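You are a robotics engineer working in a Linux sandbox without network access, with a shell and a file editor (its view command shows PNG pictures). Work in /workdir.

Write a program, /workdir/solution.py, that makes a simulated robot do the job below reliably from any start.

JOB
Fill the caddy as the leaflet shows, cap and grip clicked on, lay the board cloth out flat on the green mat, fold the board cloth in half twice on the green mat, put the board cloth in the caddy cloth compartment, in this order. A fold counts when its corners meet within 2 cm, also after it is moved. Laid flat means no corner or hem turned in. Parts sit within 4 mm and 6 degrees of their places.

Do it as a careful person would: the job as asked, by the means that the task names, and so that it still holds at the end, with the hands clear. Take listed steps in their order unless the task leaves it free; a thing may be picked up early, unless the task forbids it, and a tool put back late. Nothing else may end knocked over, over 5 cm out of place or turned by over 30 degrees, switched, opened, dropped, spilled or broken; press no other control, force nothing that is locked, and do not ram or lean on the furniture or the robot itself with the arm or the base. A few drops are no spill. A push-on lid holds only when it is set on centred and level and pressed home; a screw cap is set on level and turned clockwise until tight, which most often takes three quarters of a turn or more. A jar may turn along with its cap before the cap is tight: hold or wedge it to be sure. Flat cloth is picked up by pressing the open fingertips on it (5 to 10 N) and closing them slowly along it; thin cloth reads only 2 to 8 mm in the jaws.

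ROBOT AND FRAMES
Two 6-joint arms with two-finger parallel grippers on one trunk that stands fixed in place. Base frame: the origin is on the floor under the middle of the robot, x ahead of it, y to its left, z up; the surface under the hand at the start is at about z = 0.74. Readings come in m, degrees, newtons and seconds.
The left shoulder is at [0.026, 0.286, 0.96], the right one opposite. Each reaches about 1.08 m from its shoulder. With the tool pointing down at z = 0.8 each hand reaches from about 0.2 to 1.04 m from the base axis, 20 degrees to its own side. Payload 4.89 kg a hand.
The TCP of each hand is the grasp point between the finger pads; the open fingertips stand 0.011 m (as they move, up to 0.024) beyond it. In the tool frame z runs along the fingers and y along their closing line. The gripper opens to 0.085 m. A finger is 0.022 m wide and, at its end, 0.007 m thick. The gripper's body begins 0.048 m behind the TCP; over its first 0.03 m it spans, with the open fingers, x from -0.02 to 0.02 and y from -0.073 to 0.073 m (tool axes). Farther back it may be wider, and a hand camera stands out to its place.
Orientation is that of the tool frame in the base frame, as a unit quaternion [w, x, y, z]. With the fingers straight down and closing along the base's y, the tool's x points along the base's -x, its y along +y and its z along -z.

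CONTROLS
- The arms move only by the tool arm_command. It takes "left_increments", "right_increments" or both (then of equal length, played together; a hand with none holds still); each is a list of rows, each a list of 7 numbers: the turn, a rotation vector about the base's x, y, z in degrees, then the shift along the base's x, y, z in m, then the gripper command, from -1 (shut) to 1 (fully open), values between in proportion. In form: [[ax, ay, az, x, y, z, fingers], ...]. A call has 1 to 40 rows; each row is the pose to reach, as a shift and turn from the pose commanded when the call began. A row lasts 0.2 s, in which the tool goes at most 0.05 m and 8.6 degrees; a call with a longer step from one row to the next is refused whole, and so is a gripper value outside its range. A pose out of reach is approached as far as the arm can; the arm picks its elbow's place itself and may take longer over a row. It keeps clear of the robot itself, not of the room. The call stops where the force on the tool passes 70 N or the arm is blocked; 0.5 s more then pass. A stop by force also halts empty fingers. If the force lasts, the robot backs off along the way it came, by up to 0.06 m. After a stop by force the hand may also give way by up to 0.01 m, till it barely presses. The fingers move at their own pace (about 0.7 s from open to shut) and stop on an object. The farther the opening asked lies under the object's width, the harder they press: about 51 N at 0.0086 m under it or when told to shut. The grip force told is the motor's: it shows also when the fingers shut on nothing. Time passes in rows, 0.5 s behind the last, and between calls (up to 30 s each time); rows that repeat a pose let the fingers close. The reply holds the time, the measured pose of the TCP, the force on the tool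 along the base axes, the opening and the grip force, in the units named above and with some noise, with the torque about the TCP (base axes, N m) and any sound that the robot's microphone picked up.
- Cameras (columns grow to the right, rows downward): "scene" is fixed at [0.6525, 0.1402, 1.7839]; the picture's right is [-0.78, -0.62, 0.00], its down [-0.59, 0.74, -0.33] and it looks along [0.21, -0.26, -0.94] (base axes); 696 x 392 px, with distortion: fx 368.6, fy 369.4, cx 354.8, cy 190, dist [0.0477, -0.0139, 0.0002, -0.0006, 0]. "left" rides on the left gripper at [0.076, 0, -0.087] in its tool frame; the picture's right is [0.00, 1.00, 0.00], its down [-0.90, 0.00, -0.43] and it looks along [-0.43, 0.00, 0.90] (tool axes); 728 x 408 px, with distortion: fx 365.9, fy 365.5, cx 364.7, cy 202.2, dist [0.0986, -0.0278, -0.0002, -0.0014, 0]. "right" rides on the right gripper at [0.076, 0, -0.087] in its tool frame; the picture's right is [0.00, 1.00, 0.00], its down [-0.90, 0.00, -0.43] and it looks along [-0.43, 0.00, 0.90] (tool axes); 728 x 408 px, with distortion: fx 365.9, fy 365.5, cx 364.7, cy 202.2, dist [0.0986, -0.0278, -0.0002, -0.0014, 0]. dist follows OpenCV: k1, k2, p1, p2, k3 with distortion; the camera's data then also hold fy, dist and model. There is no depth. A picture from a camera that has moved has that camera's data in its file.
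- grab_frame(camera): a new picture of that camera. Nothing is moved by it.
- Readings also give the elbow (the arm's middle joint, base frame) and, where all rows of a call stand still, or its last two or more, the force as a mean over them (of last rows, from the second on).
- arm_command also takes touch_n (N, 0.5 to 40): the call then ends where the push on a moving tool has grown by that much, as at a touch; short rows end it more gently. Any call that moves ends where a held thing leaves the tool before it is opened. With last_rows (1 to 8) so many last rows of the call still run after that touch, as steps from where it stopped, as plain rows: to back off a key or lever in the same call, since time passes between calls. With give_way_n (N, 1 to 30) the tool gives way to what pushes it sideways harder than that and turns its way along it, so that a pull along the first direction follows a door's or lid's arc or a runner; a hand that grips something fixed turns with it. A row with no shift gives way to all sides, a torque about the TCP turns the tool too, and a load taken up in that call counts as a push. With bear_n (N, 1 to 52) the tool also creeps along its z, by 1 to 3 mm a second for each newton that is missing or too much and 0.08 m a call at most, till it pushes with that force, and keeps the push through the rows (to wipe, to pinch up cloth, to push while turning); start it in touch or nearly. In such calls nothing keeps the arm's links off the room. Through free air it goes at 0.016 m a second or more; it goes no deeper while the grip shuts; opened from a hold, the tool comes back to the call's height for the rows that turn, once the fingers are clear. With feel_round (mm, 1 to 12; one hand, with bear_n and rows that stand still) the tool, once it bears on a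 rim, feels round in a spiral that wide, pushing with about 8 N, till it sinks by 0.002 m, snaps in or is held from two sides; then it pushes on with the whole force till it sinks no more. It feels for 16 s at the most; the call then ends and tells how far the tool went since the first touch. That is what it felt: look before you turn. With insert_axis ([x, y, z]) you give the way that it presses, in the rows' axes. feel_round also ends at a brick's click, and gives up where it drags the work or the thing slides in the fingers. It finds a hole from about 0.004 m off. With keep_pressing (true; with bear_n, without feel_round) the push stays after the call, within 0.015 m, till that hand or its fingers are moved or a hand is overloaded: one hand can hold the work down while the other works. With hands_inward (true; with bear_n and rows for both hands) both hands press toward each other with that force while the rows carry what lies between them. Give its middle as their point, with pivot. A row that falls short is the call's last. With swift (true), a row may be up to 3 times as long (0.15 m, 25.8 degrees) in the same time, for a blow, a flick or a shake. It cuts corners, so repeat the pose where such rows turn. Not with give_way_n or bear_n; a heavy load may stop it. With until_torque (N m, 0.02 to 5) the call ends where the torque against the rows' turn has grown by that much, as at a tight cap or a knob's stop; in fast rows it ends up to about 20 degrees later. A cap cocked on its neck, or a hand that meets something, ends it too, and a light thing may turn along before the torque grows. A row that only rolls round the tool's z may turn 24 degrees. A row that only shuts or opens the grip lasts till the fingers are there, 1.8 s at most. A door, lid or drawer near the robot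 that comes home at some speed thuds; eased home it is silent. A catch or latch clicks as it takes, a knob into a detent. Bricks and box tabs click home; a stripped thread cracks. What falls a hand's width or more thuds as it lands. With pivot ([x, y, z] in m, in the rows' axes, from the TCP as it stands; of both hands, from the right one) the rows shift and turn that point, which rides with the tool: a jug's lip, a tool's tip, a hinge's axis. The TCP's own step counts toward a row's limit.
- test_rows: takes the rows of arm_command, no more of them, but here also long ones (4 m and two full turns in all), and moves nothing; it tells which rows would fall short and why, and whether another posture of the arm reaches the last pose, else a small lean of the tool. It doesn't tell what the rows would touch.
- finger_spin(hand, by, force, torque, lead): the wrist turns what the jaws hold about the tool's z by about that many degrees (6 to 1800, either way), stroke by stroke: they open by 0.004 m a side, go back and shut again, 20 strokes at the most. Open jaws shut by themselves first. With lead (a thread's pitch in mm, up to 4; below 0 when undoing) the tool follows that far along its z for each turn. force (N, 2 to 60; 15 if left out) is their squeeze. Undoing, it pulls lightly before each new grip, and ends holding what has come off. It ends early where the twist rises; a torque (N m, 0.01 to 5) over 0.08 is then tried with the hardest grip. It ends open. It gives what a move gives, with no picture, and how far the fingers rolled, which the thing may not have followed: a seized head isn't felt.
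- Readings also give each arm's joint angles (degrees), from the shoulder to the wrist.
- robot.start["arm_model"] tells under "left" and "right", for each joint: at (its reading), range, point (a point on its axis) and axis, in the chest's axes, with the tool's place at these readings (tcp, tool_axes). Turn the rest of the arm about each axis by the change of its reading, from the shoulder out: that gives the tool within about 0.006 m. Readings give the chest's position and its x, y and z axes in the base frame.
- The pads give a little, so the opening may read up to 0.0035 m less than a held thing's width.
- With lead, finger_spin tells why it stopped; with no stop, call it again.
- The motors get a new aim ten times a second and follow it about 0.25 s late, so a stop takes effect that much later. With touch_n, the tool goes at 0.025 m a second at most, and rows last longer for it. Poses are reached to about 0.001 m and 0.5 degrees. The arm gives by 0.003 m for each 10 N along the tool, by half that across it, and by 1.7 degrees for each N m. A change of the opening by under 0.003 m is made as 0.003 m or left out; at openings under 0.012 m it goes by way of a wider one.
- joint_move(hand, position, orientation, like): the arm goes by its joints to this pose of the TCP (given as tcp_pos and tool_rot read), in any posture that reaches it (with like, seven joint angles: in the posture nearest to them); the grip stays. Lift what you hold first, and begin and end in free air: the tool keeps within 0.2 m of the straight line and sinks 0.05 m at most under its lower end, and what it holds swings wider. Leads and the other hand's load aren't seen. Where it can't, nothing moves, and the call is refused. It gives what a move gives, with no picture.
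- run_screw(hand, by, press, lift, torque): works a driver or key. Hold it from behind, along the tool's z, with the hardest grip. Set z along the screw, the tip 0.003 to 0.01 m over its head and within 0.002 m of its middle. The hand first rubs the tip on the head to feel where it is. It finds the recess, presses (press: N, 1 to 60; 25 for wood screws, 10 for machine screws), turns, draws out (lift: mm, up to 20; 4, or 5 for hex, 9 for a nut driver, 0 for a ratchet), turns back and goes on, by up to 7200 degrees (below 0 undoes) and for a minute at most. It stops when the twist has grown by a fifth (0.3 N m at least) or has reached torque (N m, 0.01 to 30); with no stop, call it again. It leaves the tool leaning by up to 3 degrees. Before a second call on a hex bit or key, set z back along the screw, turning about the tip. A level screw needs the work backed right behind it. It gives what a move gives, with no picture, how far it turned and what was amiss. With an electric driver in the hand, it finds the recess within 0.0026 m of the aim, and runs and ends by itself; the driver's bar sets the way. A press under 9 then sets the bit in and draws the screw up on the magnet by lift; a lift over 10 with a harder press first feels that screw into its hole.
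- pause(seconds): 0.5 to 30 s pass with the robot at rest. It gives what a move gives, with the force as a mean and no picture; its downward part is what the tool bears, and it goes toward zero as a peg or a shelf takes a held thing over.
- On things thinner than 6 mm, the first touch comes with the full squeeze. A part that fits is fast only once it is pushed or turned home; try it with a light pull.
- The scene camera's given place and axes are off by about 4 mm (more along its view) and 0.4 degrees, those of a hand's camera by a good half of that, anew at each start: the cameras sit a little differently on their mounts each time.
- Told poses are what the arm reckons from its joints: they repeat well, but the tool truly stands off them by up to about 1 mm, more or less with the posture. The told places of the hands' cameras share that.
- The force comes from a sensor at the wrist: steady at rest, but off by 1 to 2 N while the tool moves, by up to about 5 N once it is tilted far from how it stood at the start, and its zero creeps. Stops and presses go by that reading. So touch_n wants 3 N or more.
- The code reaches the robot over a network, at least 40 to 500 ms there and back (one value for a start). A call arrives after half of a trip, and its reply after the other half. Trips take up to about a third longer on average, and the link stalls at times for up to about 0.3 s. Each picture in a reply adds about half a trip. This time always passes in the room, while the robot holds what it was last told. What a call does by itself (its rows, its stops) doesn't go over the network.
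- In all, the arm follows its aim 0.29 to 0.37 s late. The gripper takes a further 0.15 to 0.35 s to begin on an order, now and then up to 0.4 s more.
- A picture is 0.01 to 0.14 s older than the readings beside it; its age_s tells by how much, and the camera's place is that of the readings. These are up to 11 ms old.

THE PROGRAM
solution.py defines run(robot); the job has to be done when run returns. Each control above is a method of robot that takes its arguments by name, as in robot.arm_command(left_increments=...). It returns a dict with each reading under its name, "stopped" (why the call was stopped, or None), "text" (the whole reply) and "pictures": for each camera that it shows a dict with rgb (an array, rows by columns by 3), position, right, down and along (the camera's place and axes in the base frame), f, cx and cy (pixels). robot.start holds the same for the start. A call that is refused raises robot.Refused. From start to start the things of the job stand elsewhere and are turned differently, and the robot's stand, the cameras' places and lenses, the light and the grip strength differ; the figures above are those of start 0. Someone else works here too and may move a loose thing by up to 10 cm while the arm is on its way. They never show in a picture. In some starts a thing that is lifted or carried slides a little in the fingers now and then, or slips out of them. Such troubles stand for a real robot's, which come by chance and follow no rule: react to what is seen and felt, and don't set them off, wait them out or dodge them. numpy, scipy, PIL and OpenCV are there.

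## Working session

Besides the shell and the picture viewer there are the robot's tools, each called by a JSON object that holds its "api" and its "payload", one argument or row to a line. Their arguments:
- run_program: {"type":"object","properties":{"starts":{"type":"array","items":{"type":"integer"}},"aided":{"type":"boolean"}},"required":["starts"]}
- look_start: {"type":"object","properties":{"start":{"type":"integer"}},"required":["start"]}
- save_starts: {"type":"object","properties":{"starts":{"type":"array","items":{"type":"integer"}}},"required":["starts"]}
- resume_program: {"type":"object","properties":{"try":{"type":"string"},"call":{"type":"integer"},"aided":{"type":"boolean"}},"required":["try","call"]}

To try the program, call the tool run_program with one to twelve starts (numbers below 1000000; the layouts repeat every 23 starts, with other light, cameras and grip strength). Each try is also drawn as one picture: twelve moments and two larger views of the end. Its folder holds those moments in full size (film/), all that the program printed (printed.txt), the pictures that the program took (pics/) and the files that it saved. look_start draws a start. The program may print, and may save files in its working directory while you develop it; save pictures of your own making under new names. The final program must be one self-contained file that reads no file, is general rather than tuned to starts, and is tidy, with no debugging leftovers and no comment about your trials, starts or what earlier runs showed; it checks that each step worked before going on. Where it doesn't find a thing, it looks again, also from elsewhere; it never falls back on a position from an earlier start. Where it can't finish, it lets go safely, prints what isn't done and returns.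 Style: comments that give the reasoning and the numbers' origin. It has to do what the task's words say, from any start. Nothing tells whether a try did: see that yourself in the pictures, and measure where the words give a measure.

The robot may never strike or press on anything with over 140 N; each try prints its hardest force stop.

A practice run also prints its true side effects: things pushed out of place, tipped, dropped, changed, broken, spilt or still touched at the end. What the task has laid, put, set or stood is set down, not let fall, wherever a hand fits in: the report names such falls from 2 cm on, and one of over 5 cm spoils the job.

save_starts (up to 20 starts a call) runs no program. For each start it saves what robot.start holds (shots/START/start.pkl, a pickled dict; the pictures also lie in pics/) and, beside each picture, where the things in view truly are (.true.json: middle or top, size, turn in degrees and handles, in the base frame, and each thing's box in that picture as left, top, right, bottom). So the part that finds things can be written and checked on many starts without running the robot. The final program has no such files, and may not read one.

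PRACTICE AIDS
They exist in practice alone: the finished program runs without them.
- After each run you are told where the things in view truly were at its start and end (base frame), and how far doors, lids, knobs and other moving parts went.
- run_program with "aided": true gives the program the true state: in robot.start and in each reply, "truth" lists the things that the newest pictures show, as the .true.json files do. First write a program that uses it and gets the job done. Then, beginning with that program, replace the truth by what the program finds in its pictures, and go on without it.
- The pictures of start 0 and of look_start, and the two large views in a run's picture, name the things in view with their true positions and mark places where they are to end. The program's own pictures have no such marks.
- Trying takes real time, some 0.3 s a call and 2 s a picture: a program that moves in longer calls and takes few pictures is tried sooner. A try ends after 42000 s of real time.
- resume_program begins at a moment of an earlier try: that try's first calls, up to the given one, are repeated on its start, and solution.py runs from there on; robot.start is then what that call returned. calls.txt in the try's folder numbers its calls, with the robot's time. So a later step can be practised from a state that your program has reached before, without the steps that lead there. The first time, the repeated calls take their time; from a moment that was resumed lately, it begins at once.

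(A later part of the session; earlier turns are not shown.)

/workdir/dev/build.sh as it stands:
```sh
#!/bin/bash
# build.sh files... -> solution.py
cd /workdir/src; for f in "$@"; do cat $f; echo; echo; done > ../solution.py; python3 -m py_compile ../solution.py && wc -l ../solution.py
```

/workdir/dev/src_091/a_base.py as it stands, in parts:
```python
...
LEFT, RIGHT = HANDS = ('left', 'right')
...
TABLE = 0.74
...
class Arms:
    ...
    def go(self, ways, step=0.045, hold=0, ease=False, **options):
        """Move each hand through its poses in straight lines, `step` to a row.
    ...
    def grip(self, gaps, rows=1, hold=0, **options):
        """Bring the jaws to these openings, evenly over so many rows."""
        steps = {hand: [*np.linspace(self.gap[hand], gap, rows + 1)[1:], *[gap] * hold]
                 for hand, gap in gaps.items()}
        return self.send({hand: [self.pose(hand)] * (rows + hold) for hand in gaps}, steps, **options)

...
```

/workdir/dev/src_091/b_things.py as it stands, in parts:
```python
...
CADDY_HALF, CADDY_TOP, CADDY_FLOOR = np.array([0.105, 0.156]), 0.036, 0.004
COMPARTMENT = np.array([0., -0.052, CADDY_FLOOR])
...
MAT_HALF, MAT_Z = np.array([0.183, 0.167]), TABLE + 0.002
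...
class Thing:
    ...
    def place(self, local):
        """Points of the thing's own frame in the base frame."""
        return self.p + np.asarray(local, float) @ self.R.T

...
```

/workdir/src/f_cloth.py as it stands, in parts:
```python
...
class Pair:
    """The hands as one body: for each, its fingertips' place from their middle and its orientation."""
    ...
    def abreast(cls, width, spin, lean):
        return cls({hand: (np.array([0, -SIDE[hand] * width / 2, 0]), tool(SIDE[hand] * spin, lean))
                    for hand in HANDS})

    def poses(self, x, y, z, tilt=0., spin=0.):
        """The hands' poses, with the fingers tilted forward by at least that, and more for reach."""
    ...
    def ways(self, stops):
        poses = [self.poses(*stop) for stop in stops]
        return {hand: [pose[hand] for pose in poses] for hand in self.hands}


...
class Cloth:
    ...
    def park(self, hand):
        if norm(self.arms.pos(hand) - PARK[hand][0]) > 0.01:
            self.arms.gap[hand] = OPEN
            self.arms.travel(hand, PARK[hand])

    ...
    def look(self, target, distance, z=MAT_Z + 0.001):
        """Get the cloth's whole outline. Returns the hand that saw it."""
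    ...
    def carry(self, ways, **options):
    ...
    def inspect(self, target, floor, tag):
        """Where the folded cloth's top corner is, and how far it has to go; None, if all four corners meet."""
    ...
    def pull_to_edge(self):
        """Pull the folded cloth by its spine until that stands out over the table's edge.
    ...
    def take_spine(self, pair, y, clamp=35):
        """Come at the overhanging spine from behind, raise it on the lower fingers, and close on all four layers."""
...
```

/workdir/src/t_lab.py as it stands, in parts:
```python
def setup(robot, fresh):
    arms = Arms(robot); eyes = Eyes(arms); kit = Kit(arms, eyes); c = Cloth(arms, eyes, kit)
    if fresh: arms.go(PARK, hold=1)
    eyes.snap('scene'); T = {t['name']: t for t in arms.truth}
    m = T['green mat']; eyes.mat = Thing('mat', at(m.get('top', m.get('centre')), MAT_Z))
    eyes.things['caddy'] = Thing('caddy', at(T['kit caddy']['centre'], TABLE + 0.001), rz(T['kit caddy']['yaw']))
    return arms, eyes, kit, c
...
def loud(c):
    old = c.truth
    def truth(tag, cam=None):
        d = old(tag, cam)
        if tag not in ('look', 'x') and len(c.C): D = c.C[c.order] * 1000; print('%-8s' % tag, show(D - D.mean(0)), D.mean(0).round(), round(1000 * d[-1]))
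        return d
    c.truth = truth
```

```bash
cd /workdir; sed -n 330,610p src/f_cloth.py; cat src/g_run.py src/z_dbg.py src/t_lab.py src/t_x.py dev/b.sh
```

```text
        Dragged on, it unrolls what is tucked under at its far end. A held hem is let go beyond
        the table's edge, where it falls open.
        """
        arms = self.arms
        self.touch(grips, BITE, over=0.035)
        self.pinch(HANDS)
        width = norm(self.fingertips(LEFT) - self.fingertips(RIGHT))
        self.carry({hand: (arms.pos(hand) + 0.06 * UP, None) for hand in HANDS}, step=0.015, hold=1)
        self.carry(Pair.abreast(width - 0.015, 90, 15).poses(0.8, max(self.y, 0.06), 1.07, 15), step=0.03, hold=3)
        width = self.stretch()
        pair, y = Pair.abreast(width, 90, 15), max(self.y, width / 2 - 0.11)    # the right hand keeps off the caddy
        self.truth('hanging', 'scene')  #DBG
        self.carry(pair.ways([(0.98, y, 1.05, 45)]), step=0.03, hold=3, ease=True)
        self.carry(pair.ways([(0.93, y, 0.98, 45), (0.82, y, 0.86, 45), (0.67, y, 0.775, 40)]), step=0.025, hold=1)
        # Only a sheet that lies open, or did so before, has weight enough on the table to stay there.
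        plan = Plan([0.7, y - 0.25], [1.05, y + 0.25], 0.003)
        area = plan.votes([self.eyes.snap('scene')], 'orange', MAT_Z).sum() * plan.cell ** 2
        dbg('  lying %.4f' % area)  #DBG
        if area > 0.055 or (self.seen.area > 0.062 and 0.22 < width < 0.28):
            self.carry(pair.ways([(TABLE_EDGE - 0.04, y, 0.75, 45)]), step=0.025, hold=1)
        self.let_go(0.03, self.along_fingers())

    def draw_onto_mat(self):
        """Press lightly on its far corners, and draw it along until the near hem is on the mat.

        Leaning fingers press with their rear edge, which takes the cloth along; flat tips slide on it.
        Then they glide on over the corners' tips, which may have curled up.
        """
        arms, seen, spots, shifts = self.arms, self.seen, {}, {}
        depth, width = 0.011, 0.02
        for hand, corner in ((LEFT, FAR_LEFT), (RIGHT, FAR_RIGHT)):
            start = seen.inside(corner, depth, width)
            end = np.array([0.964 - depth, self.y - SIDE[hand] * (seen.sides[2] / 2 + 0.001 - width)])
            R = self.orientation(hand, [start, end + [FINGER + depth - 0.004, 0]], SIDE[hand] * np.array([15, 0]), range(30, 46, 3), 0)
            spots[hand], shifts[hand] = (start + [FINGER, 0], R), at(end - start, 0)
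        self.touch(spots, 0)
        arms.go({hand: (arms.pos(hand) + shifts[hand], None) for hand in HANDS},
                step=0.008, hold=2, bear_n=4, insert_axis=DOWN)
        self.truth('drawn', 'scene')  #DBG
        arms.go({hand: [(arms.pos(hand) + [out * (depth - 0.006), -SIDE[hand] * out * (width - 0.006), up], None)
                        for out, up in ((0, 0.004), (0, 0.004), (1, 0.004), (1, 0))] for hand in HANDS}, step=0.006, hold=2)
        self.truth('ironed', 'scene')  #DBG
        arms.go({hand: [(arms.pos(hand) + 0.03 * UP, None), (arms.pos(hand) + [-0.05, 0, 0.15], None)] for hand in HANDS})

    def on_mat(self):
        return self.eyes.on_mat(np.c_[self.seen.quad, np.full(4, MAT_Z)], 0).all()

    def spread(self):
        self.look(self.whereabouts() if self.seen is None else [0.78, self.y], 0.45)
        lays = 0
        for k in range(60):
            seen, target = self.seen, np.array([0.78, self.y])
            if self.arms.last['time'] > CAP: raise Trouble('time cap')  #DBG
            whole, sharp = abs(seen.sides - CLOTH) < 0.009, seen.missing < np.interp(k, [6, 14], [0.007, 0.0095])
            if whole.all() and sharp.all() and self.on_mat():
                return
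            try:
                if whole[2] and sharp[2:].all() and seen.quad[2:, 0].max() < 0.87 and seen.area > 0.055:
                    dbg('DRAW')  #DBG
                    self.draw_onto_mat()
                elif grips := lays < 4 and (self.hem_grips() or self.end_grips()):
                    lays += seen.area > 0.06
                    dbg('HANG', norm(grips[LEFT][0] - grips[RIGHT][0]))  #DBG
                    self.hang_and_lay(grips)
                elif not self.tried and seen.middle[1] > self.y:
                    target = seen.middle
                    target = self.open_out()
                else:
                    lays, target = 0, seen.middle
                    target = self.shake_out()
            except Spoilt:
                dbg('spoilt')  #DBG
                self.settle()
            self.look(target, 0.52)
        raise Trouble('the cloth does not lie flat')

    def settle(self):
        try:
            self.lay_down(trailing=True)
        except Spoilt:      # the other hand lost it too
            self.lay_down(trailing=False)

    # ---- folding

    def fold_once(self):
        """Lift it by both ends of its middle line, so that it hangs double, and lay it down."""
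        quad, y = self.seen.quad, self.y
        ends = {LEFT: quad[[NEAR_LEFT, FAR_LEFT]].mean(0), RIGHT: quad[[NEAR_RIGHT, FAR_RIGHT]].mean(0)}
        across = unit(ends[LEFT] - ends[RIGHT])
        spots = {hand: ends[hand] + SIDE[hand] * 0.02 * across for hand in HANDS}
        lean = next(lean for lean in range(10, 40, 2) if in_reach(RIGHT, *tips(at(spots[RIGHT], 0.9), tool(90, lean))))
        self.touch({hand: (spots[hand], tool(bearing(SIDE[hand] * across), lean)) for hand in HANDS}, BITE)
        self.pinch(HANDS)
        pair = Pair.abreast(norm(self.fingertips(LEFT) - self.fingertips(RIGHT)), 90, lean)
        self.carry(pair.ways([(quad[:, 0].mean() + 0.02, y, 0.85), (0.87, y, 0.9)]), step=0.02, hold=2)
        self.carry(pair.ways([(0.87, y, 0.885, 10), (0.8, y, 0.825, 20), (0.73, y, 0.77, 40), (0.7, y, 0.753, 45)]),
                   step=0.02, hold=1)
        self.let_go(0.025, self.along_fingers())
        self.look([0.77, y], 0.42)
        dbg('FOLD1', np.round(self.truth('fold1') or [], 3)[:2])  #DBG
        whole = abs(self.seen.sides - [CLOTH, 0.148] * 2) < [0.012, 0.007] * 2
        if not (whole.all() and self.seen.missing[2:].max() < 0.0075 and self.on_mat()):
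            raise Spoilt

    def bare_lower_hem(self, hem, out, R):
        """Push the upper layer back by a few millimetres. Returns where the lower one ends, and how much of it shows."""
        arms = self.arms
        for push in (0.008, 0.01, 0.012, 0.015, 0.018, 0.022, None):   # it springs back by about half
            arms.move(LEFT, (arms.pos(LEFT) + 0.012 * UP, None), tips(at(hem + 0.003 * out, MAT_Z + 0.013), R, BITE), hold=2)
            hem, strip = bared_strip(self.eyes.snap(LEFT), hem, out)
            dbg('  strip', hem, strip, loud=LAB); self.truth('bared')  #DBG
            if 0.0038 < strip < 0.012:
                return hem, strip
            if push is None or strip >= 0.012:
                raise Spoilt
            self.touch({LEFT: (hem - (strip + 0.014 - FINGER) * out, R)}, BITE, distance=0.025)
            arms.shift(LEFT, at((strip - push) * out, 0), step=0.003, hold=1, bear_n=5, insert_axis=DOWN)

    def pinch_hems(self, hem, out):
        """Fingers that press on two layers pinch only the upper one; a ridge in the lower one raises both."""
        arms, R = self.arms, tool(bearing(-out), -3)
        arms.gap[LEFT] = BITE
        arms.travel(LEFT, hovering(hem, R, BITE))
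        hem, strip = self.bare_lower_hem(hem, out, R)
        lean = pick('lean', *LEANS)
        edge, leaning = hem - min(0.0008 + strip / 2, 0.005) * out, tool(bearing(-out), -lean)
        xy, z = edge + FINGER * heading(lean)[0] * out, FINGER * heading(lean)[1]
        arms.move(LEFT, tips(at(xy, MAT_Z + z + 0.008), leaning, BITE), hold=1)
        arms.move(LEFT, tips(at(xy, TABLE + z - 0.005), leaning, BITE), touch_n=4)
        self.truth('set', LEFT)  #DBG
        for rows, force in ((5, 8), (3, 4)):
            arms.grip({LEFT: 0}, rows=rows, hold=2, bear_n=force, insert_axis=DOWN)
            if arms.opening(LEFT) < 0.0055: break
        dbg('  ridge', arms.opening(LEFT), loud=LAB); self.truth('ridge', LEFT)  #DBG
        arms.shift(LEFT, 0.005 * UP, step=0.003)
        arms.grip({LEFT: 0.03}, rows=2)
        inside = hem - (strip + 0.012) * out
        arms.move(LEFT, (arms.pos(LEFT) + 0.015 * UP, None), tips(at(inside, MAT_Z + 0.022), R, 0.03), tips(at(inside, MAT_Z + 0.0055), R, 0.01), step=0.01, hold=1)
        self.truth('astride', LEFT)  #DBG
        arms.grip({LEFT: 0}, rows=4, hold=2)
        dbg('  regrip', arms.opening(LEFT), arms.force(LEFT), loud=LAB); self.truth('regrip', LEFT)  #DBG
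        if not self.holding(LEFT):
            raise Spoilt

    def fold_again(self):
        """Lift it by both ends of its short middle line, turn it, and lay it down."""
        arms, quad = self.arms, self.seen.quad
        middle, out = quad.mean(0), unit(quad[2:].mean(0) - quad[:2].mean(0))
        crease, R = self.seen.crossing(middle, -out), tool(bearing(out), 25)
        self.pinch_hems(self.seen.crossing(middle, out), out)
        arms.gap[RIGHT] = 0.036
        # The right hand comes in low, because its wrist would meet the left one on the way down.
        arms.travel(RIGHT, hovering(crease - 0.05 * out - [0, 0.1], R, 0.036), hovering(crease - 0.02 * out, R, 0.036, 0.05))
        self.touch({RIGHT: (crease + 0.021 * out, R)}, 0.036, over=0.02, distance=0.035)
        self.pinch([RIGHT])
        self.truth('pinched', LEFT)  #DBG
        ends = {hand: self.fingertips(hand) for hand in HANDS}
        middle, back = (ends[LEFT] + ends[RIGHT]) / 2, rz(-bearing(out))
        close = 0.002
        pair = Pair({hand: (back @ (ends[hand] - middle) + [SIDE[hand] * close / 2, 0, 0], ry(-SIDE[hand] * 80 * max(close, 0)) @ back @ arms.rot(hand)) for hand in HANDS})
        # As far right as the mat and the caddy allow, since the right arm has the longer way.
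        y = np.clip(self.eyes.things['caddy'].p[1] + 0.33, self.y - 0.07, self.y + 0.07)
        self.carry(pair.ways([(*middle[:2], 0.9, 0, bearing(out))]), step=0.02, hold=2)
        self.carry(pair.ways([(*(middle[:2] + t * ([0.88, y] - middle[:2])), 0.9, 15 * t, 90 * t)
                              for t in np.linspace(0, 1, 7)[1:]]), hold=2)
        self.truth('turned', 'scene')  #DBG
        self.carry(pair.ways([(x, y, z, tilt, 90) for x, z, tilt in [
            (0.9, 0.875, 20), (0.885, 0.865, 20), (0.84, 0.856, 20), (0.79, 0.82, 30), (0.745, 0.777, 40),
            (0.715, 0.76, 45)]]), step=0.015, hold=1)
        self.truth('laid', 'scene')  #DBG
        self.let_go(0.025, {hand: 0.04 * unit([-1, 0, 1]) for hand in HANDS})
        top, shift = self.inspect([0.77, y], MAT_Z, 'FOLD2')
        if shift is not None and norm(shift) > 0.02:
            raise Spoilt

    def inspect(self, target, floor, tag):
        """Where the folded cloth's top corner is, and how far it has to go; None, if all four corners meet."""
        hand = self.look(target, 0.3, floor + 0.004)
        seen = self.seen
        d = self.truth(tag)  #DBG
        if seen.area > 0.0245 or (abs(seen.sides - 0.148) > 0.025).any():
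            dbg(tag, 'gross')  #DBG
            raise Spoilt
        # From beyond the corner the camera looks into the gaps between the layers.
        pictures = [self.eyes.look(hand, at(seen.quad[FAR_LEFT] + beyond, TABLE), 135, 0.3) for beyond in (0.03, 0.12)]
        top, lower = stack_corners(pictures, seen.quad[FAR_LEFT], floor)
        dbg('VIEW', _N[0] - 1, hand, floor, seen.quad[FAR_LEFT])  #DBG
        dbg(tag, '%.0f' % self.arms.last['time'], 'est %.0f' % (1000 * norm(top - lower)), ((top - lower) * 1000).round().astype(int), (1000 * seen.spans).round().astype(int), 'true %.0f' % (1000 * d[-1]) if d else '')  #DBG
        # A corner that is hidden under the others has taken its cloth along, which sticks out opposite.
        # Laid true, the stack measures 0.151 by 0.148.
        excess = seen.spans - [0.151, 0.148]
        if norm(top - lower) < 0.016 and excess.max() < 0.0062:
            return top, None
        inside = (lower - top)[:2] - [0.002, 0.005]     # the outer layers are that much shorter
        return top, np.where(inside > 0.006, inside, -np.maximum(excess, 0))

    # ---- stowing

    def pull_to_edge(self):
        """Pull the folded cloth by its spine until that stands out over the table's edge.

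        One finger of each hand holds the stack down, while the other sweeps the spine up against it.
        That catches the layers unevenly: it is good for pulling, but lifted so they would shift.
        """
        arms, quad = self.arms, self.seen.quad
        spin = bearing(quad[NEAR_LEFT] - quad[NEAR_RIGHT]) - 90
        inside, tilt = pick('inside', 0.018, 0.022), pick('tilt', 2, 7)
        pair, gap, ahead = Pair.abreast(0.118, 90, 8), inside + 0.01, at(heading(spin), 0)
        middle, swing = at(quad[:2].mean(0) - [0, 0.004], MAT_Z) + (inside - gap / 2) * ahead, rz(spin) @ ry(-tilt)
        arms.go(Pair.abreast(0.22, 90, 15).poses(*middle[:2], 0.93))
        self.touch({hand: (middle + swing @ place, swing @ R) for hand, (place, R) in pair.hands.items()}, gap, over=0.02)
        shares = np.minimum(np.arange(1, 10) / 7, 1)
        arms.send({hand: [(arms.pos(hand) + (gap / 2 + 0.004) * share * ahead, arms.rot(hand)) for share in shares] for hand in HANDS},
                  {hand: gap * (1 - shares) for hand in HANDS}, bear_n=4, insert_axis=DOWN)
        dbg('  scooped', [arms.opening(h) for h in HANDS], loud=LAB); self.truth('scooped', LEFT)  #DBG
        x, y, z = np.mean([self.fingertips(hand) for hand in HANDS], 0)
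        self.carry(pair.ways([(x, y, z + 0.004, tilt, spin), (TABLE_EDGE - 0.011, y, z + 0.002, tilt)]), step=0.012, hold=1)
        self.truth('pulled', LEFT)  #DBG
        shares = np.minimum(np.arange(1, 8) / 5, 1)
        arms.send({hand: [(arms.pos(hand) - [0.003 * share, 0, 0], arms.rot(hand)) for share in shares] for hand in HANDS},
                  {hand: BITE * shares for hand in HANDS})
        arms.go({hand: (arms.pos(hand) + 0.12 * UP, None) for hand in HANDS})
        self.look([0.62, y], 0.3, TABLE + 0.003)
        dbg('EDGE', np.round(self.truth('edge') or [], 3)[-1:], self.seen.quad[:2].round(3).tolist())  #DBG

    def take_spine(self, pair, y, clamp=35):
        """Come at the overhanging spine from behind, raise it on the lower fingers, and close on all four layers."""
        arms, x = self.arms, TABLE_EDGE - 0.005
        arms.gap.update({LEFT: 0.05, RIGHT: 0.05})
        arms.go(Pair.abreast(0.22, 90, 11).poses(0.56, y, 0.95, 40))
        arms.go(pair.ways([(0.53, y, 0.8, 65), (0.53, y, 0.745, 65), (x, y, 0.743, 65)]), step=0.025, hold=1)
        arms.grip({LEFT: 0.013, RIGHT: 0.013}, rows=4, hold=1)
        arms.go(pair.poses(x + 0.006, y, 0.758, clamp), step=0.01, hold=1)
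        arms.grip({LEFT: 0, RIGHT: 0}, rows=5, hold=2)
        self.truth('faces', LEFT)  #DBG
        dbg('  faces', [arms.opening(h) for h in HANDS], [arms.force(h) for h in HANDS])  #DBG
        self.carry(pair.ways([(0.59, y, 0.78, 35), (0.63, y, 0.85, 30), (0.68, y, 0.92, 20)]), step=0.02, hold=2)

    def stow(self):
        """Lift the folded cloth by its spine, and lay it into the compartment."""
        self.pull_to_edge()
        self.park(LEFT)
        self.kit.see_caddy()
        self.kit.park_caddy()
        self.park(RIGHT)
        pair = Pair.abreast(0.118, 90, 11)
        self.take_spine(pair, self.seen.quad[:2, 1].mean() - 0.005)
        x, y = self.eyes.things['caddy'].place(COMPARTMENT)[:2] - [0, 0.005]
        wall = x + 0.099
        self.carry(pair.poses(wall - 0.05, y, 0.92, 25), step=0.03, hold=2, ease=True)
        self.truth('over', LEFT)  #DBG
        low = pick('low', 0.0, 0.008)
        self.carry(pair.ways([(wall - back, y, z, tilt) for back, z, tilt in [
            (0.05, 0.888, 28), (0.016, 0.884 - low, 30), (0.02, 0.855 - low, 30), (0.08, 0.851 - low, 28), (0.118, 0.825 - low / 2, 28),
            (0.147, 0.797, 28), (0.161, 0.78, 28), (0.157, 0.762, 32)]]), step=0.013, hold=1)
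        self.truth('layT', LEFT)  #DBG
        self.let_go(0.018, {hand: np.array([-0.017, 0, 0.034]) for hand in HANDS})
        if self.inspect([x, y], TABLE + CADDY_FLOOR, 'STOWED')[1] is not None:
            raise Spoilt

    def put_away(self):
        self.calibrate()
        for _ in range(30):
            self.spread()
            dbg('FLAT %.0f' % self.arms.last['time'])  #DBG
            try:
                self.fold_once()
                self.fold_again()
                self.stow()
                dbg('ACCEPTED')  #DBG
                if LOOP: continue  #DBG
                return
            except Spoilt:
                dbg('SPOILT')  #DBG
                self.settle()
        raise Trouble('the cloth is not folded and stowed')
# ---------------------------------------------------------------- the job

def run(robot):
    arms = Arms(robot)
    eyes = Eyes(arms)
    kit = Kit(arms, eyes)
    cloth = Cloth(arms, eyes, kit)
    steps = [('filling the caddy', kit, [eyes.survey, kit.fill]),
             ('spreading, folding and stowing the cloth', cloth, [kit.park_caddy, cloth.put_away])]
    for name, worker, actions in steps:
        try:
            for action in actions:
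                action()
            dbg('DONE', name, '%.0f' % arms.last['time'], loud=True)  #DBG
            pickle.dump(dict(things=[(k, t.name, t.p, t.R, [(c.name, c.p, c.R, c.sunk) for c in t.contents]) for k, t in eyes.things.items()], mounts=eyes.mounts, mat=eyes.mat.p, fixed=eyes.fixed), open('eyes.pkl', 'wb'))  #DBG
        except (Trouble, robot.Refused) as trouble:
            print(f'Not done: {name}, because {trouble}.')
            break
    arms.go(PARK)
import pickle, os  #DBG
_LOG = []  #DBG
_N = [0]  #DBG
def dbg(*a, loud=False):  #DBG
    line = ' '.join(('%.4f' % x if isinstance(x, float) else str(x)) for x in a)  #DBG
    open('log.txt', 'a').write(line + '\n')  #DBG
    if loud: print(line)  #DBG
def keep(arms, pic, camera):  #DBG
    _N[0] += 1; name = 'v%03d_%s' % (_N[0], camera)  #DBG
    cv2.imwrite(name + '.png', pic['rgb'][:, :, ::-1])  #DBG
    pickle.dump(dict({k: v for k, v in pic.items() if k != 'rgb'}, truth=arms.truth, camera=camera, state={k: v for k, v in arms.last.items() if k.startswith(('left', 'right', 'time'))}), open(name + '.pkl', 'wb'))  #DBG
    dbg('  pic', name, arms.last['time'])  #DBG
LOOP, CAP = True, 1500  #DBG
_RNG = np.random.default_rng(int.from_bytes(os.urandom(4), 'little'))  #DBG
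def pick(name, *values):  #DBG
    v = values[_RNG.integers(len(values))]; dbg('PICK', name, v); return v  #DBG
LAB, LEANS = False, (40,)  #DBG
INSIDE, TILTS, LAYS = (0.026, 0.032), (4, 10), 'TB'  #DBG
def setup(robot, fresh):
    arms = Arms(robot); eyes = Eyes(arms); kit = Kit(arms, eyes); c = Cloth(arms, eyes, kit)
    if fresh: arms.go(PARK, hold=1)
    eyes.snap('scene'); T = {t['name']: t for t in arms.truth}
    m = T['green mat']; eyes.mat = Thing('mat', at(m.get('top', m.get('centre')), MAT_Z))
    eyes.things['caddy'] = Thing('caddy', at(T['kit caddy']['centre'], TABLE + 0.001), rz(T['kit caddy']['yaw']))
    return arms, eyes, kit, c
def corners(c, cam='scene'):
    c.truth('x', cam); return c.C[c.order] * 1000
def order_folded(c):
    c.truth('x', 'scene'); C = c.C; o = np.argsort(-C[:, 1]); a = o[:2][np.argsort(-C[o[:2], 2])]; b = o[2:][np.argsort(C[o[2:], 2])]
    c.order = [*a, *b]
def show(D): return ' '.join('%4d%4d%4d|' % tuple(q) for q in D.round())
def loud(c):
    old = c.truth
    def truth(tag, cam=None):
        d = old(tag, cam)
        if tag not in ('look', 'x') and len(c.C): D = c.C[c.order] * 1000; print('%-8s' % tag, show(D - D.mean(0)), D.mean(0).round(), round(1000 * d[-1]))
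        return d
    c.truth = truth
LAB = True
def run(robot):
    arms, eyes, kit, c = setup(robot, False); c.order = [0, 3, 2, 1]; loud(c)
    eyes.mounts[LEFT] = np.array([0.0035, 0.0009, 0.0054, -0.1216, 0.0052, -0.2203])
    c.look([0.62, 0.02], 0.3, TABLE + 0.003); c.truth('edge'); c.park(LEFT)
    pair = Pair.abreast(0.118, 90, 11)
    c.take_spine(pair, c.seen.quad[:2, 1].mean() - 0.005, 55)
    x, y = eyes.things['caddy'].place(COMPARTMENT)[:2] - [0, 0.005]
    wall = x - 0.099
    c.carry(pair.poses(wall - 0.05, y, 0.92, 10), step=0.03, hold=2, ease=True)
    for k in range(2):
        if k: c.carry(pair.ways([(wall + 0.1, y, 0.85, 0), (wall + 0.05, y, 0.93, 0), (wall - 0.05, y, 0.93, 10)]), step=0.02, hold=2)
        c.truth('over', LEFT)
        for stops in ([(-0.045, 0.8, 0), (0.015, 0.792, -20), (0.055, 0.76, -25)], [(0.105, 0.757, -18)], [(0.15, 0.757, -8)]):
            c.carry(pair.ways([(wall + a, y, z, tilt) for a, z, tilt in stops]), step=0.013, hold=1)
            c.truth('drag', LEFT)
    arms.grip({hand: 0.018 for hand in HANDS}, rows=2); c.truth('open', LEFT)
    arms.go(pair.poses(wall + 0.172, y, 0.757, 12), step=0.006, hold=1); c.truth('ironed', LEFT)
    arms.go(pair.poses(wall + 0.165, y, 0.87, 12), step=0.025); c.truth('up', LEFT)
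    try: c.inspect([x, y], TABLE + CADDY_FLOOR, 'STOWED')
    except Spoilt: pass
#!/bin/bash
/workdir/dev/build.sh a_base.py z_dbg.py b_things.py c_see.py c_eyes.py d_kit.py e_shape.py f_cloth.py "$@"
```

```bash
cd /workdir; cat src/e_shape.py; ls runs | tail -30
```

```text
# ---------------------------------------------------------------- seeing the cloth

CLOTH = 0.293   # its side, measured when it lies flat
NEAR_RIGHT, NEAR_LEFT, FAR_LEFT, FAR_RIGHT = range(4)
Corner = namedtuple('Corner', 'xy angle into index')


class Outline:
    """The cloth's border as seen from above: anticlockwise, with a point to a millimetre."""

    def __init__(self, plan, mask):
        found = cv2.findContours(np.uint8(mask), cv2.RETR_EXTERNAL, cv2.CHAIN_APPROX_NONE)[0]
        cells = max(found, key=cv2.contourArea)[:, 0]
        self.area = cv2.contourArea(cells) * plan.cell ** 2
        xy = plan.xy[cells[:, 1], cells[:, 0]]
        xy = (np.roll(xy, 1, 0) + xy + np.roll(xy, -1, 0)) / 3
        length = np.cumsum(norm(xy - np.roll(xy, 1, 0)))
        self.xy = np.stack([np.interp(np.arange(0, length[-1], 0.001), length, xy[:, k], period=length[-1])
                            for k in (0, 1)], 1)
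        self.middle = (self.xy.min(0) + self.xy.max(0)) / 2
        self.quad = self.four_sides()

    def corners(self):
        """Where the border turns sharply outward."""
        behind, ahead = (unit(np.roll(self.xy, k, 0) - self.xy) for k in (22, -22))
        angle = (bearing(behind.T) - bearing(ahead.T)) % 360
        sharpest = np.min([np.roll(angle, k) for k in range(-15, 16)], 0)
        return [Corner(self.xy[k], angle[k], unit(behind[k] + ahead[k]), k)
                for k in np.flatnonzero((angle < 150) & (angle == sharpest))]

    def depth(self, xy):
        """How far inside the border a point lies."""
        return cv2.pointPolygonTest(np.float32(1000 * self.xy), tuple(1000. * xy), True) / 1000

    def hems(self):
        """Stretches of the border that may be one whole hem, each with how unlike that it looks."""
        for a, b in permutations(self.corners(), 2):
            stretch = np.roll(self.xy, -a.index, 0)[:(b.index - a.index) % len(self.xy)]
            arc, chord = 0.001 * len(stretch), norm(a.xy - b.xy)
            odd = sum(max(abs(corner.angle - 88) - 10, 0) for corner in (a, b))
            yield abs(arc - CLOTH) / 0.03 + (arc - chord) / 0.02 + odd / 50, stretch

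    def four_sides(self):
        """Where straight lines along its four sides meet, whether or not the cloth gets there."""
        middle, along = rectangle(self.xy)
        R = rz(wrap(along, 90))[:2, :2]
        local = (self.xy - middle) @ R
        share = local / abs(local).max(0)
        lines = []
        for axis, way in ((1, -1), (0, -1), (1, 1), (0, 1)):
            side = local[(way * share[:, axis] > 0) & (abs(share[:, 1 - axis]) < 0.8)]
            slope, offset = np.polyfit(side[:, 1 - axis], side[:, axis], 1)
            lines.append(([1, -slope] if axis == 0 else [-slope, 1], offset))
        return middle + np.array([np.linalg.solve([a[0], b[0]], [a[1], b[1]])
                                  for a, b in zip(lines, lines[1:] + lines[:1])]) @ R.T

    @property
    def sides(self):
        """The lengths of the near, left, far and right side."""
        return norm(np.roll(self.quad, -1, 0) - self.quad)

    @property
    def spans(self):
        """Its full depth on the left, and its full width on the far side."""
        x, y = ((self.xy - self.middle) @ rz(bearing(self.quad[NEAR_LEFT] - self.quad[NEAR_RIGHT]) - 90)[:2, :2]).T
        return np.array([np.ptp(x[y > 0.02]), np.ptp(y[x > 0])])

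    @property
    def missing(self):
        """How far the cloth falls short of each of those four corners."""
        return norm(self.quad[:, None] - self.xy).min(1)

    def inside(self, corner, depth, width):
        """The point that lies so far inside the near or far side at that corner, and so far inside the other."""
        return self.quad[corner] + [depth, width] @ unit(self.quad[[3 - corner, corner ^ 1]] - self.quad[corner])

    def crossing(self, start, way):
        """Where a line from a point on the cloth leaves it."""
        off = self.xy - start
        ahead = off @ way
        return start + way * ahead[(ahead > 0) & (norm(off - ahead[:, None] * way) < 0.012)].mean()

    def spots(self):
        """Places all over the cloth, the innermost first, for when no corner can be taken."""
        points = grid(*(np.arange(low, high, 0.02) for low, high in zip(self.xy.min(0), self.xy.max(0))))
        return [Corner(xy - 0.028 * heading(way), 180, heading(way), 0)
                for xy in sorted(points, key=self.depth, reverse=True)[:20] for way in (0, 90, -90)]


def bared_strip(picture, hem, out):
    """Where the lower layer ends, and how far from there the upper one's hem shows as a dark line."""
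    inward, aside = np.arange(-0.012, 0.035, 0.0005), np.arange(-0.012, 0.0121, 0.001)
    xy = hem - inward[:, None, None] * out + aside[:, None] * [-out[1], out[0]]
    rgb = picture.sample(picture.project(np.dstack([xy, np.full(xy.shape[:2], MAT_Z + 0.002)])))
    edge = (looks('orange', rgb).mean(1) > 0.5).argmax()
    red = cv2.blur(rgb[..., 0], (5, 1))
    dark = 1 - red / cv2.morphologyEx(red, cv2.MORPH_CLOSE, np.ones((9, 1), np.uint8))
    dark[:edge + 4] = 0
    # The darkest spots of mere grain do not lie in a line.
    darkest = inward[dark.argmax(0)]
    line = np.median(darkest)
    dbg('  line', line, np.mean(abs(darkest - line) < 0.0016), np.median(dark.max(0)))  #DBG
    return hem - inward[edge] * out, line - inward[edge] if np.mean(abs(darkest - line) < 0.0016) > 0.7 else 0.


def corner_likeness(picture, plan, z):
    """For each cell, how clearly a far hem and a left hem meet there, from 0 to 1.

    A hem casts a thin shadow, so that it shows on another layer too.
    """
    uv = plan.where(picture, z)
    rgb, free = picture.sample(uv), cv2.erode(picture.sample(uv, picture.free), plan.disc(0.003))
    light = np.log(np.maximum(plan.blur(rgb[..., 0] - 0.5 * rgb[..., 2], 0.0006), 0.05))
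    sides = []
    for axis in (0, 1):
        drop = np.roll(light, 2, axis) - np.roll(light, -2, axis)
        beside, around = (np.maximum(np.roll(drop, k, axis), np.roll(drop, -k, axis)) for k in (2, 5))
        # Grain makes steps of up to 2 %, and the shading of a wrinkle is as steep all around.
        hem = np.clip((drop - np.maximum(around, 0)) / 0.04, -1, 1) * (drop > 0.8 * beside)
        hem *= free * np.roll(looks('orange', rgb), 3, axis)
        rays = [cv2.line(np.zeros((91, 91)), (45, 45), np.int32(45.5 - 45 * heading(90 * axis + angle)), 1)
                for angle in range(-33, 34, 3)]
        sides.append(np.max([cv2.filter2D(hem, -1, ray / ray.sum()) for ray in rays], 0))
    return np.minimum(*sides)


def stack_corners(pictures, near, floor):
    """The top layer's corner, which is the innermost in view, and the lower corner farthest from it."""
    plan, z = Plan(near - 0.08, near + 0.03, 0.0005), floor + 0.002
    X = grid(*np.add.outer(near, np.arange(-0.05, 0.02, 0.0007)), z + np.arange(0, 0.026, 0.001))
    score = np.mean([plan.read(corner_likeness(picture, plan, z),
                               (X + (X - picture.eye) * (X[:, 2:] - z) / (picture.eye[2] - X[:, 2:]))[:, :2])
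                     for picture in pictures], 0)
    clear = X[score >= min(0.58, score.max())]
    close = norm(X[:, :2] - clear[clear[:, :2].sum(1).argmin(), :2]) < 0.005
    top = X[close & (score >= 0.93 * score[close].max())].mean(0)
    xy = plan.xy[plan.blur(plan.votes(pictures[-1:], 'orange', z), 0.0005) > 0.5]
    outermost = xy[(xy @ heading(np.array([20, 45, 70]))).argmax(0)]
    dbg('  corner', top, score[close].max(), outermost.round(3).tolist())  #DBG
    return top, at(max(outermost, key=lambda corner: norm(corner - top[:2])), z)
087_start81
088_start81
089_start81
090_start81
091_start100
091_start101
091_start102
091_start104
091_start105
091_start90
091_start91
091_start94
091_start95
091_start97
091_start98
091_start99
092_start81
093_start108
093_start109
093_start111
093_start112
093_start113
093_start114
093_start117
093_start118
093_start121
093_start122
093_start126
093_start128
094_start114
```

```bash
cd /workdir; cat > src/t_x.py <<'EOF'
LAB = True
def pick(name, *values): return {'inside': 0.022, 'tilt': 7}.get(name, values[0])
def run(robot):
    arms, eyes, kit, c = setup(robot, False); c.order = [1, 0, 3, 2]; loud(c)
    eyes.mounts[LEFT] = np.array([0.0027,0.0015,0.0095,-0.179,-0.0528,-0.1461])
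    c.look([0.77, 0.03], 0.3, MAT_Z + 0.004); c.truth('start')
    c.pull_to_edge(); c.park(LEFT)
    pair = Pair.abreast(0.118, 90, 11)
    c.take_spine(pair, c.seen.quad[:2, 1].mean() - 0.005, 55)
    x, y = eyes.things['caddy'].place(COMPARTMENT)[:2] - [0, 0.005]
    wall = x - 0.099
    print('wall', wall, y)
    c.carry(pair.poses(wall - 0.05, y, 0.92, 10), step=0.03, hold=2, ease=True)
    for k in range(2):
        if k: c.carry(pair.ways([(wall + 0.1, y, 0.85, 0), (wall + 0.05, y, 0.93, 0), (wall - 0.05, y, 0.93, 10)]), step=0.02, hold=2)
        c.truth('over', LEFT)
        for stops in ([(-0.045, 0.8, 0), (0.015, 0.792, -20), (0.055, 0.76, -25)], [(0.105, 0.757, -18)], [(0.15, 0.757, -8)]):
            c.carry(pair.ways([(wall + a, y, z, tilt) for a, z, tilt in stops]), step=0.013, hold=1)
            c.truth('drag', LEFT)
    arms.grip({hand: 0.018 for hand in HANDS}, rows=2); c.truth('open', LEFT)
    arms.go(pair.poses(wall + 0.172, y, 0.757, 12), step=0.006, hold=1); c.truth('ironed', LEFT)
    arms.go(pair.poses(wall + 0.165, y, 0.87, 12), step=0.025); c.truth('up', LEFT)
    try: c.inspect([x, y], TABLE + CADDY_FLOOR, 'STOWED')
    except Spoilt: pass
EOF
dev/b.sh t_lab.py t_x.py; ls runs/089_start81 | head -5
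```

```text
2315 ../solution.py
calls.txt
film
film.png
log.txt
pics
```

{"api": "resume_program", "payload": {
  "try": "089_start81",
  "call": 369,
  "aided": true
}}

```text
start 81: the program ran to its end; ended at 865 s after 54 calls; force stops 0; side effects: none; picture: runs/095_start81/film.png
truly, at the start (base frame, m): kit caddy middle [0.853, -0.157, 0.76], turned 156.0 degrees; kit pen middle [0.945, -0.478, 0.812], turned -90.0 degrees; kit pen middle [0.945, -0.386, 0.812], turned -90.0 degrees; kit pen middle [0.945, -0.524, 0.812], turned -90.0 degrees; kit pen middle [0.945, -0.432, 0.812], turned -90.0 degrees; cleaner bottle middle [1.102, -0.404, 0.798], turned 13.0 degrees; eraser pad middle [0.718, -0.5, 0.751], turned -18.0 degrees; spray cap middle [0.838, -0.606, 0.755], turned 59.0 degrees; eraser grip middle [0.686, -0.398, 0.751], turned -14.0 degrees; board cloth middle [0.832, 0.259, 0.759], its own corners [[0.74, 0.218, 0.743], [0.835, 0.244, 0.741], [0.939, 0.362, 0.741], [0.846, 0.171, 0.755]], 21% lying open; green mat top [0.835, 0.058, 0.742], turned -90.0 degrees; caddy cloth compartment top [0.874, -0.11, 0.746], turned 156.0 degrees
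truly, at the end (base frame, m): kit caddy middle [0.755, -0.301, 0.758], turned -91.0 degrees; kit pen middle [0.89, -0.221, 0.812], turned 35.0 degrees; kit pen middle [0.89, -0.257, 0.812], turned 40.0 degrees; kit pen middle [0.889, -0.293, 0.812], turned 26.0 degrees; kit pen middle [0.888, -0.33, 0.812], turned 20.0 degrees; cleaner bottle middle [0.857, -0.377, 0.803], turned 136.0 degrees; eraser pad middle [0.837, -0.269, 0.782], turned 89.0 degrees; spray cap middle [0.857, -0.377, 0.851], turned -163.0 degrees; eraser grip middle [0.837, -0.269, 0.797], turned 89.0 degrees; board cloth middle [0.703, -0.305, 0.748], its own corners [[0.623, -0.247, 0.75], [0.634, -0.241, 0.75], [0.638, -0.235, 0.746], [0.622, -0.244, 0.745]], 27% lying open; green mat top [0.835, 0.058, 0.742], turned -90.0 degrees; caddy cloth compartment top [0.703, -0.301, 0.744], turned -91.0 degrees; leaflet middle [1.179, -0.097, 0.873], turned -95.0 degrees
start      -6  -2  -3|    3   0  -2|    5   2   2|   -1   0   3| [846. 100. 746.] 13
  scooped [0.0033, 0.0033]
scooped   -10  -1  -3|    2  -1  -3|    6   1   2|    2   0   3| [850. 100. 746.] 16
pulled     -6   0  -3|    5  -4  -3|    7  -2   3|   -6   6   2| [715.  92. 746.] 15
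edge       -6   0  -2|    5  -4  -2|    7  -2   2|   -6   6   2| [715.  92. 746.] 15
faces      -6   0  -2|    5  -4  -2|    7  -2   2|   -6   6   2| [715.  92. 746.] 15
wall 0.6040079198518676 -0.30509247486526125
over       -6   0   6|   -6  -5  -6|    3  -1  -8|    9   7   8| [ 556. -236.  786.] 24
drag       -2   2  12|   -6  -4  -4|    2  -4 -11|    4   6   2| [ 570. -237.  724.] 24
drag        4  -1   0|   -2  -4   7|   -8  -3   3|    6   7  -9| [ 598. -240.  777.] 21
drag        5   1   2|   -6  -4   2|   -8  -3  -3|    8   6  -2| [ 630. -239.  748.] 18
over       -7   1   9|   -4  -6  -7|    3  -1  -8|    9   6   7| [ 552. -236.  796.] 23
drag        0   3  12|   -6  -5  -4|    0  -3 -10|    6   6   2| [ 570. -237.  724.] 23
drag        2   0   0|   -2  -4   7|   -6  -2   4|    5   8 -10| [ 599. -240.  778.] 22
drag        5   1   2|   -6  -5   2|   -7  -2  -3|    9   7  -2| [ 629. -242.  748.] 20
open        5   1   2|   -6  -5   2|   -8  -2  -3|    9   7  -2| [ 629. -242.  748.] 20
ironed      5   1   2|   -6  -5   2|   -7  -2  -3|    9   7  -2| [ 629. -242.  748.] 20
up          5   1   2|   -6  -5   2|   -7  -2  -3|    9   7  -2| [ 629. -242.  748.] 20
STOWED      5   1   2|   -6  -5   2|   -7  -2  -3|    9   7  -2| [ 629. -242.  748.] 20
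```

```bash
cd /workdir; ls runs/095_start81; cat dev/pics.py; grep -v "TRUE" runs/095_start81/log.txt | tail -40
```

```text
calls.txt
film
film.png
log.txt
pics
printed.txt
solution.py
t002.png
t005.png
t018.png
v001_scene.pkl
v001_scene.png
v002_left.pkl
v002_left.png
v003_left.pkl
v003_left.png
v004_left.pkl
v004_left.png
v005_left.pkl
v005_left.png
v006_left.pkl
v006_left.png
v007_left.pkl
v007_left.png
v008_left.pkl
v008_left.png
v009_left.pkl
v009_left.png
v010_left.pkl
v010_left.png
v011_left.pkl
v011_left.png
v012_left.pkl
v012_left.png
v013_left.pkl
v013_left.png
v014_left.pkl
v014_left.png
v015_left.pkl
v015_left.png
v016_left.pkl
v016_left.png
v017_left.pkl
v017_left.png
v018_right.pkl
v018_right.png
v019_right.pkl
v019_right.png
v020_right.pkl
v020_right.png
import sys,cv2,glob,numpy as np
# pics.py run_start cols width n n n...
d,n,w=sys.argv[1],int(sys.argv[2]),int(sys.argv[3]); ims=[]
for k in sys.argv[4:]:
    if '_start' in k: d=k; continue
    f=glob.glob('/workdir/runs/%s/v%03d_*.png'%(d,int(k)))[0]; im=cv2.resize(cv2.imread(f),(w,w*408//728),interpolation=cv2.INTER_AREA)
    cv2.putText(im,k,(3,14),0,0.5,(255,255,0),1); ims.append(im)
while len(ims)%n: ims.append(ims[0]*0)
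cv2.imwrite('/workdir/dev/a.png',np.vstack([np.hstack(ims[k:k+n]) for k in range(0,len(ims),n)]))
  pic v001_scene 756.5000
  pic v002_left 765.8000
  seen area 0.0221 quad [[0.704, -0.045], [0.697, 0.1], [0.851, 0.103], [0.854, -0.045]] sides [145 154 148 149] missing [3 7 2 3]
  scooped [0.0033, 0.0033]
  pic v003_left 778.6000
  pic v004_left 782.6000
  pic v005_left 793.3000
  seen area 0.0229 quad [[0.566, -0.045], [0.565, 0.1], [0.722, 0.101], [0.715, -0.055]] sides [145 158 157 149] missing [1 6 9 6]
EDGE [0.015] [[0.566, -0.045], [0.565, 0.1]]
  pic v006_left 813.4000
  faces [0.0033, 0.0033] [array([-1.22,  3.68,  0.21]), array([-1.36,  2.09,  3.22])]
  pic v007_left 822.2000
   more tilt 0.6590 -0.3051 0.7600 -25 10
  pic v008_left 827.5000
   more tilt 0.7090 -0.3051 0.7570 -18 14
  pic v009_left 829.4000
   more tilt 0.7540 -0.3051 0.7570 -8 14
  pic v010_left 831.4000
  pic v011_left 836.1000
   more tilt 0.6590 -0.3051 0.7600 -25 10
  pic v012_left 841.3000
   more tilt 0.7090 -0.3051 0.7570 -18 14
  pic v013_left 843.2000
   more tilt 0.7540 -0.3051 0.7570 -8 14
  pic v014_left 845.2000
  pic v015_left 847.4000
  pic v016_left 849.3000
  pic v017_left 851.4000
  pic v018_right 859.3000
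  seen area 0.0229 quad [[0.64, -0.392], [0.622, -0.241], [0.782, -0.23], [0.787, -0.377]] sides [153 160 147 148] missing [0 8 5 2]
  pic v019_right 862.8000
  pic v020_right 864.6000
  corner [ 0.782  -0.237   0.7515] 0.72876704 [[0.78, -0.238], [0.779, -0.235], [0.776, -0.233]]
VIEW 19 right 0.7440 [ 0.7823 -0.2302]
STOWED 865 est 9 [ 6 -4  5] [160 151] true 20
```

View /workdir/runs/095_start81/film.png

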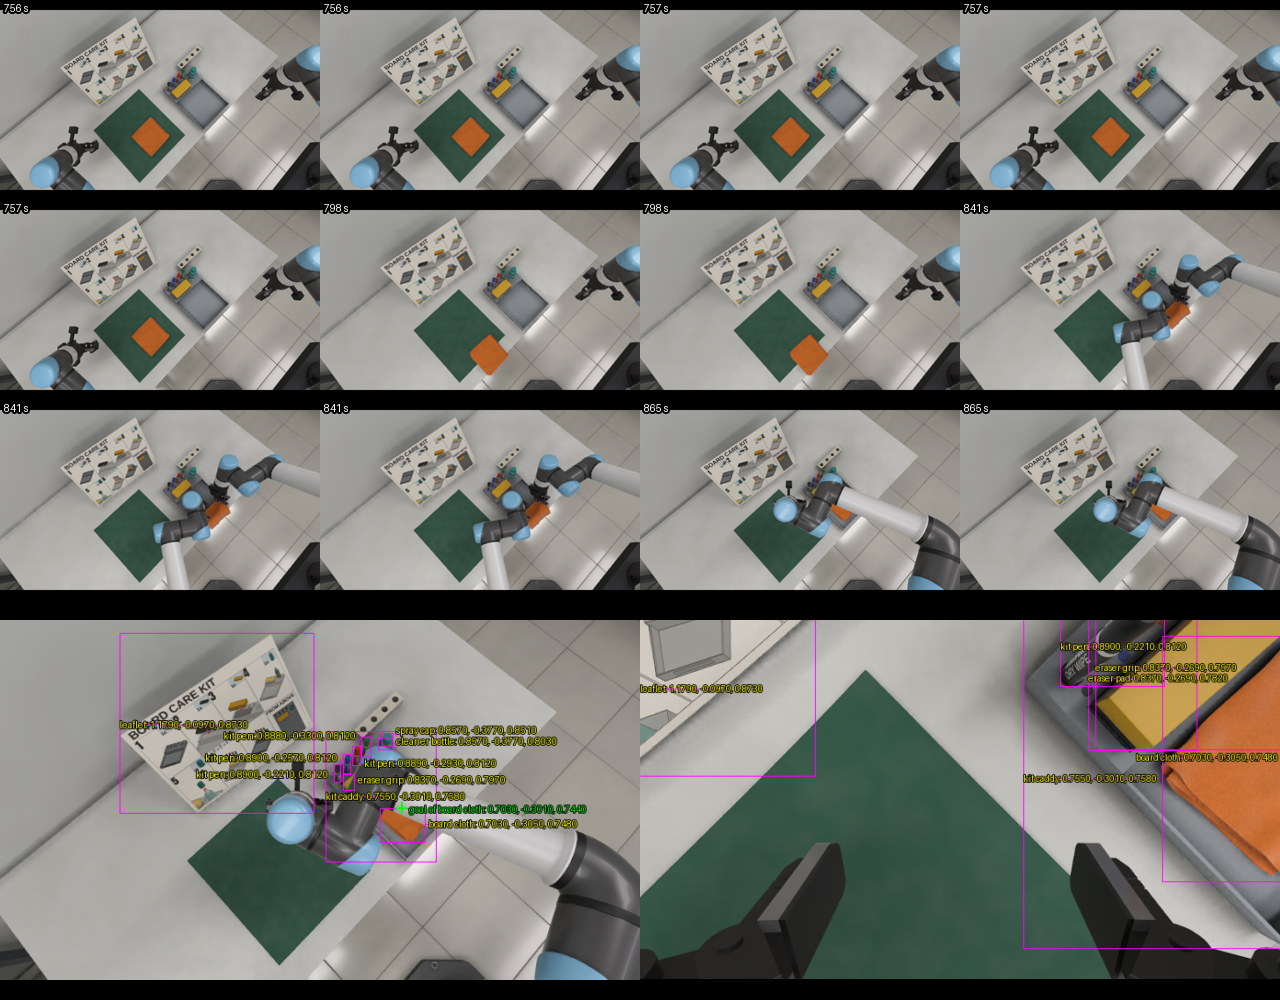

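```bash
cd /workdir; python3 dev/pics.py 095_start81 3 600 2 5 6 7 8 9 10 17 18
```

```text
(no output)
```

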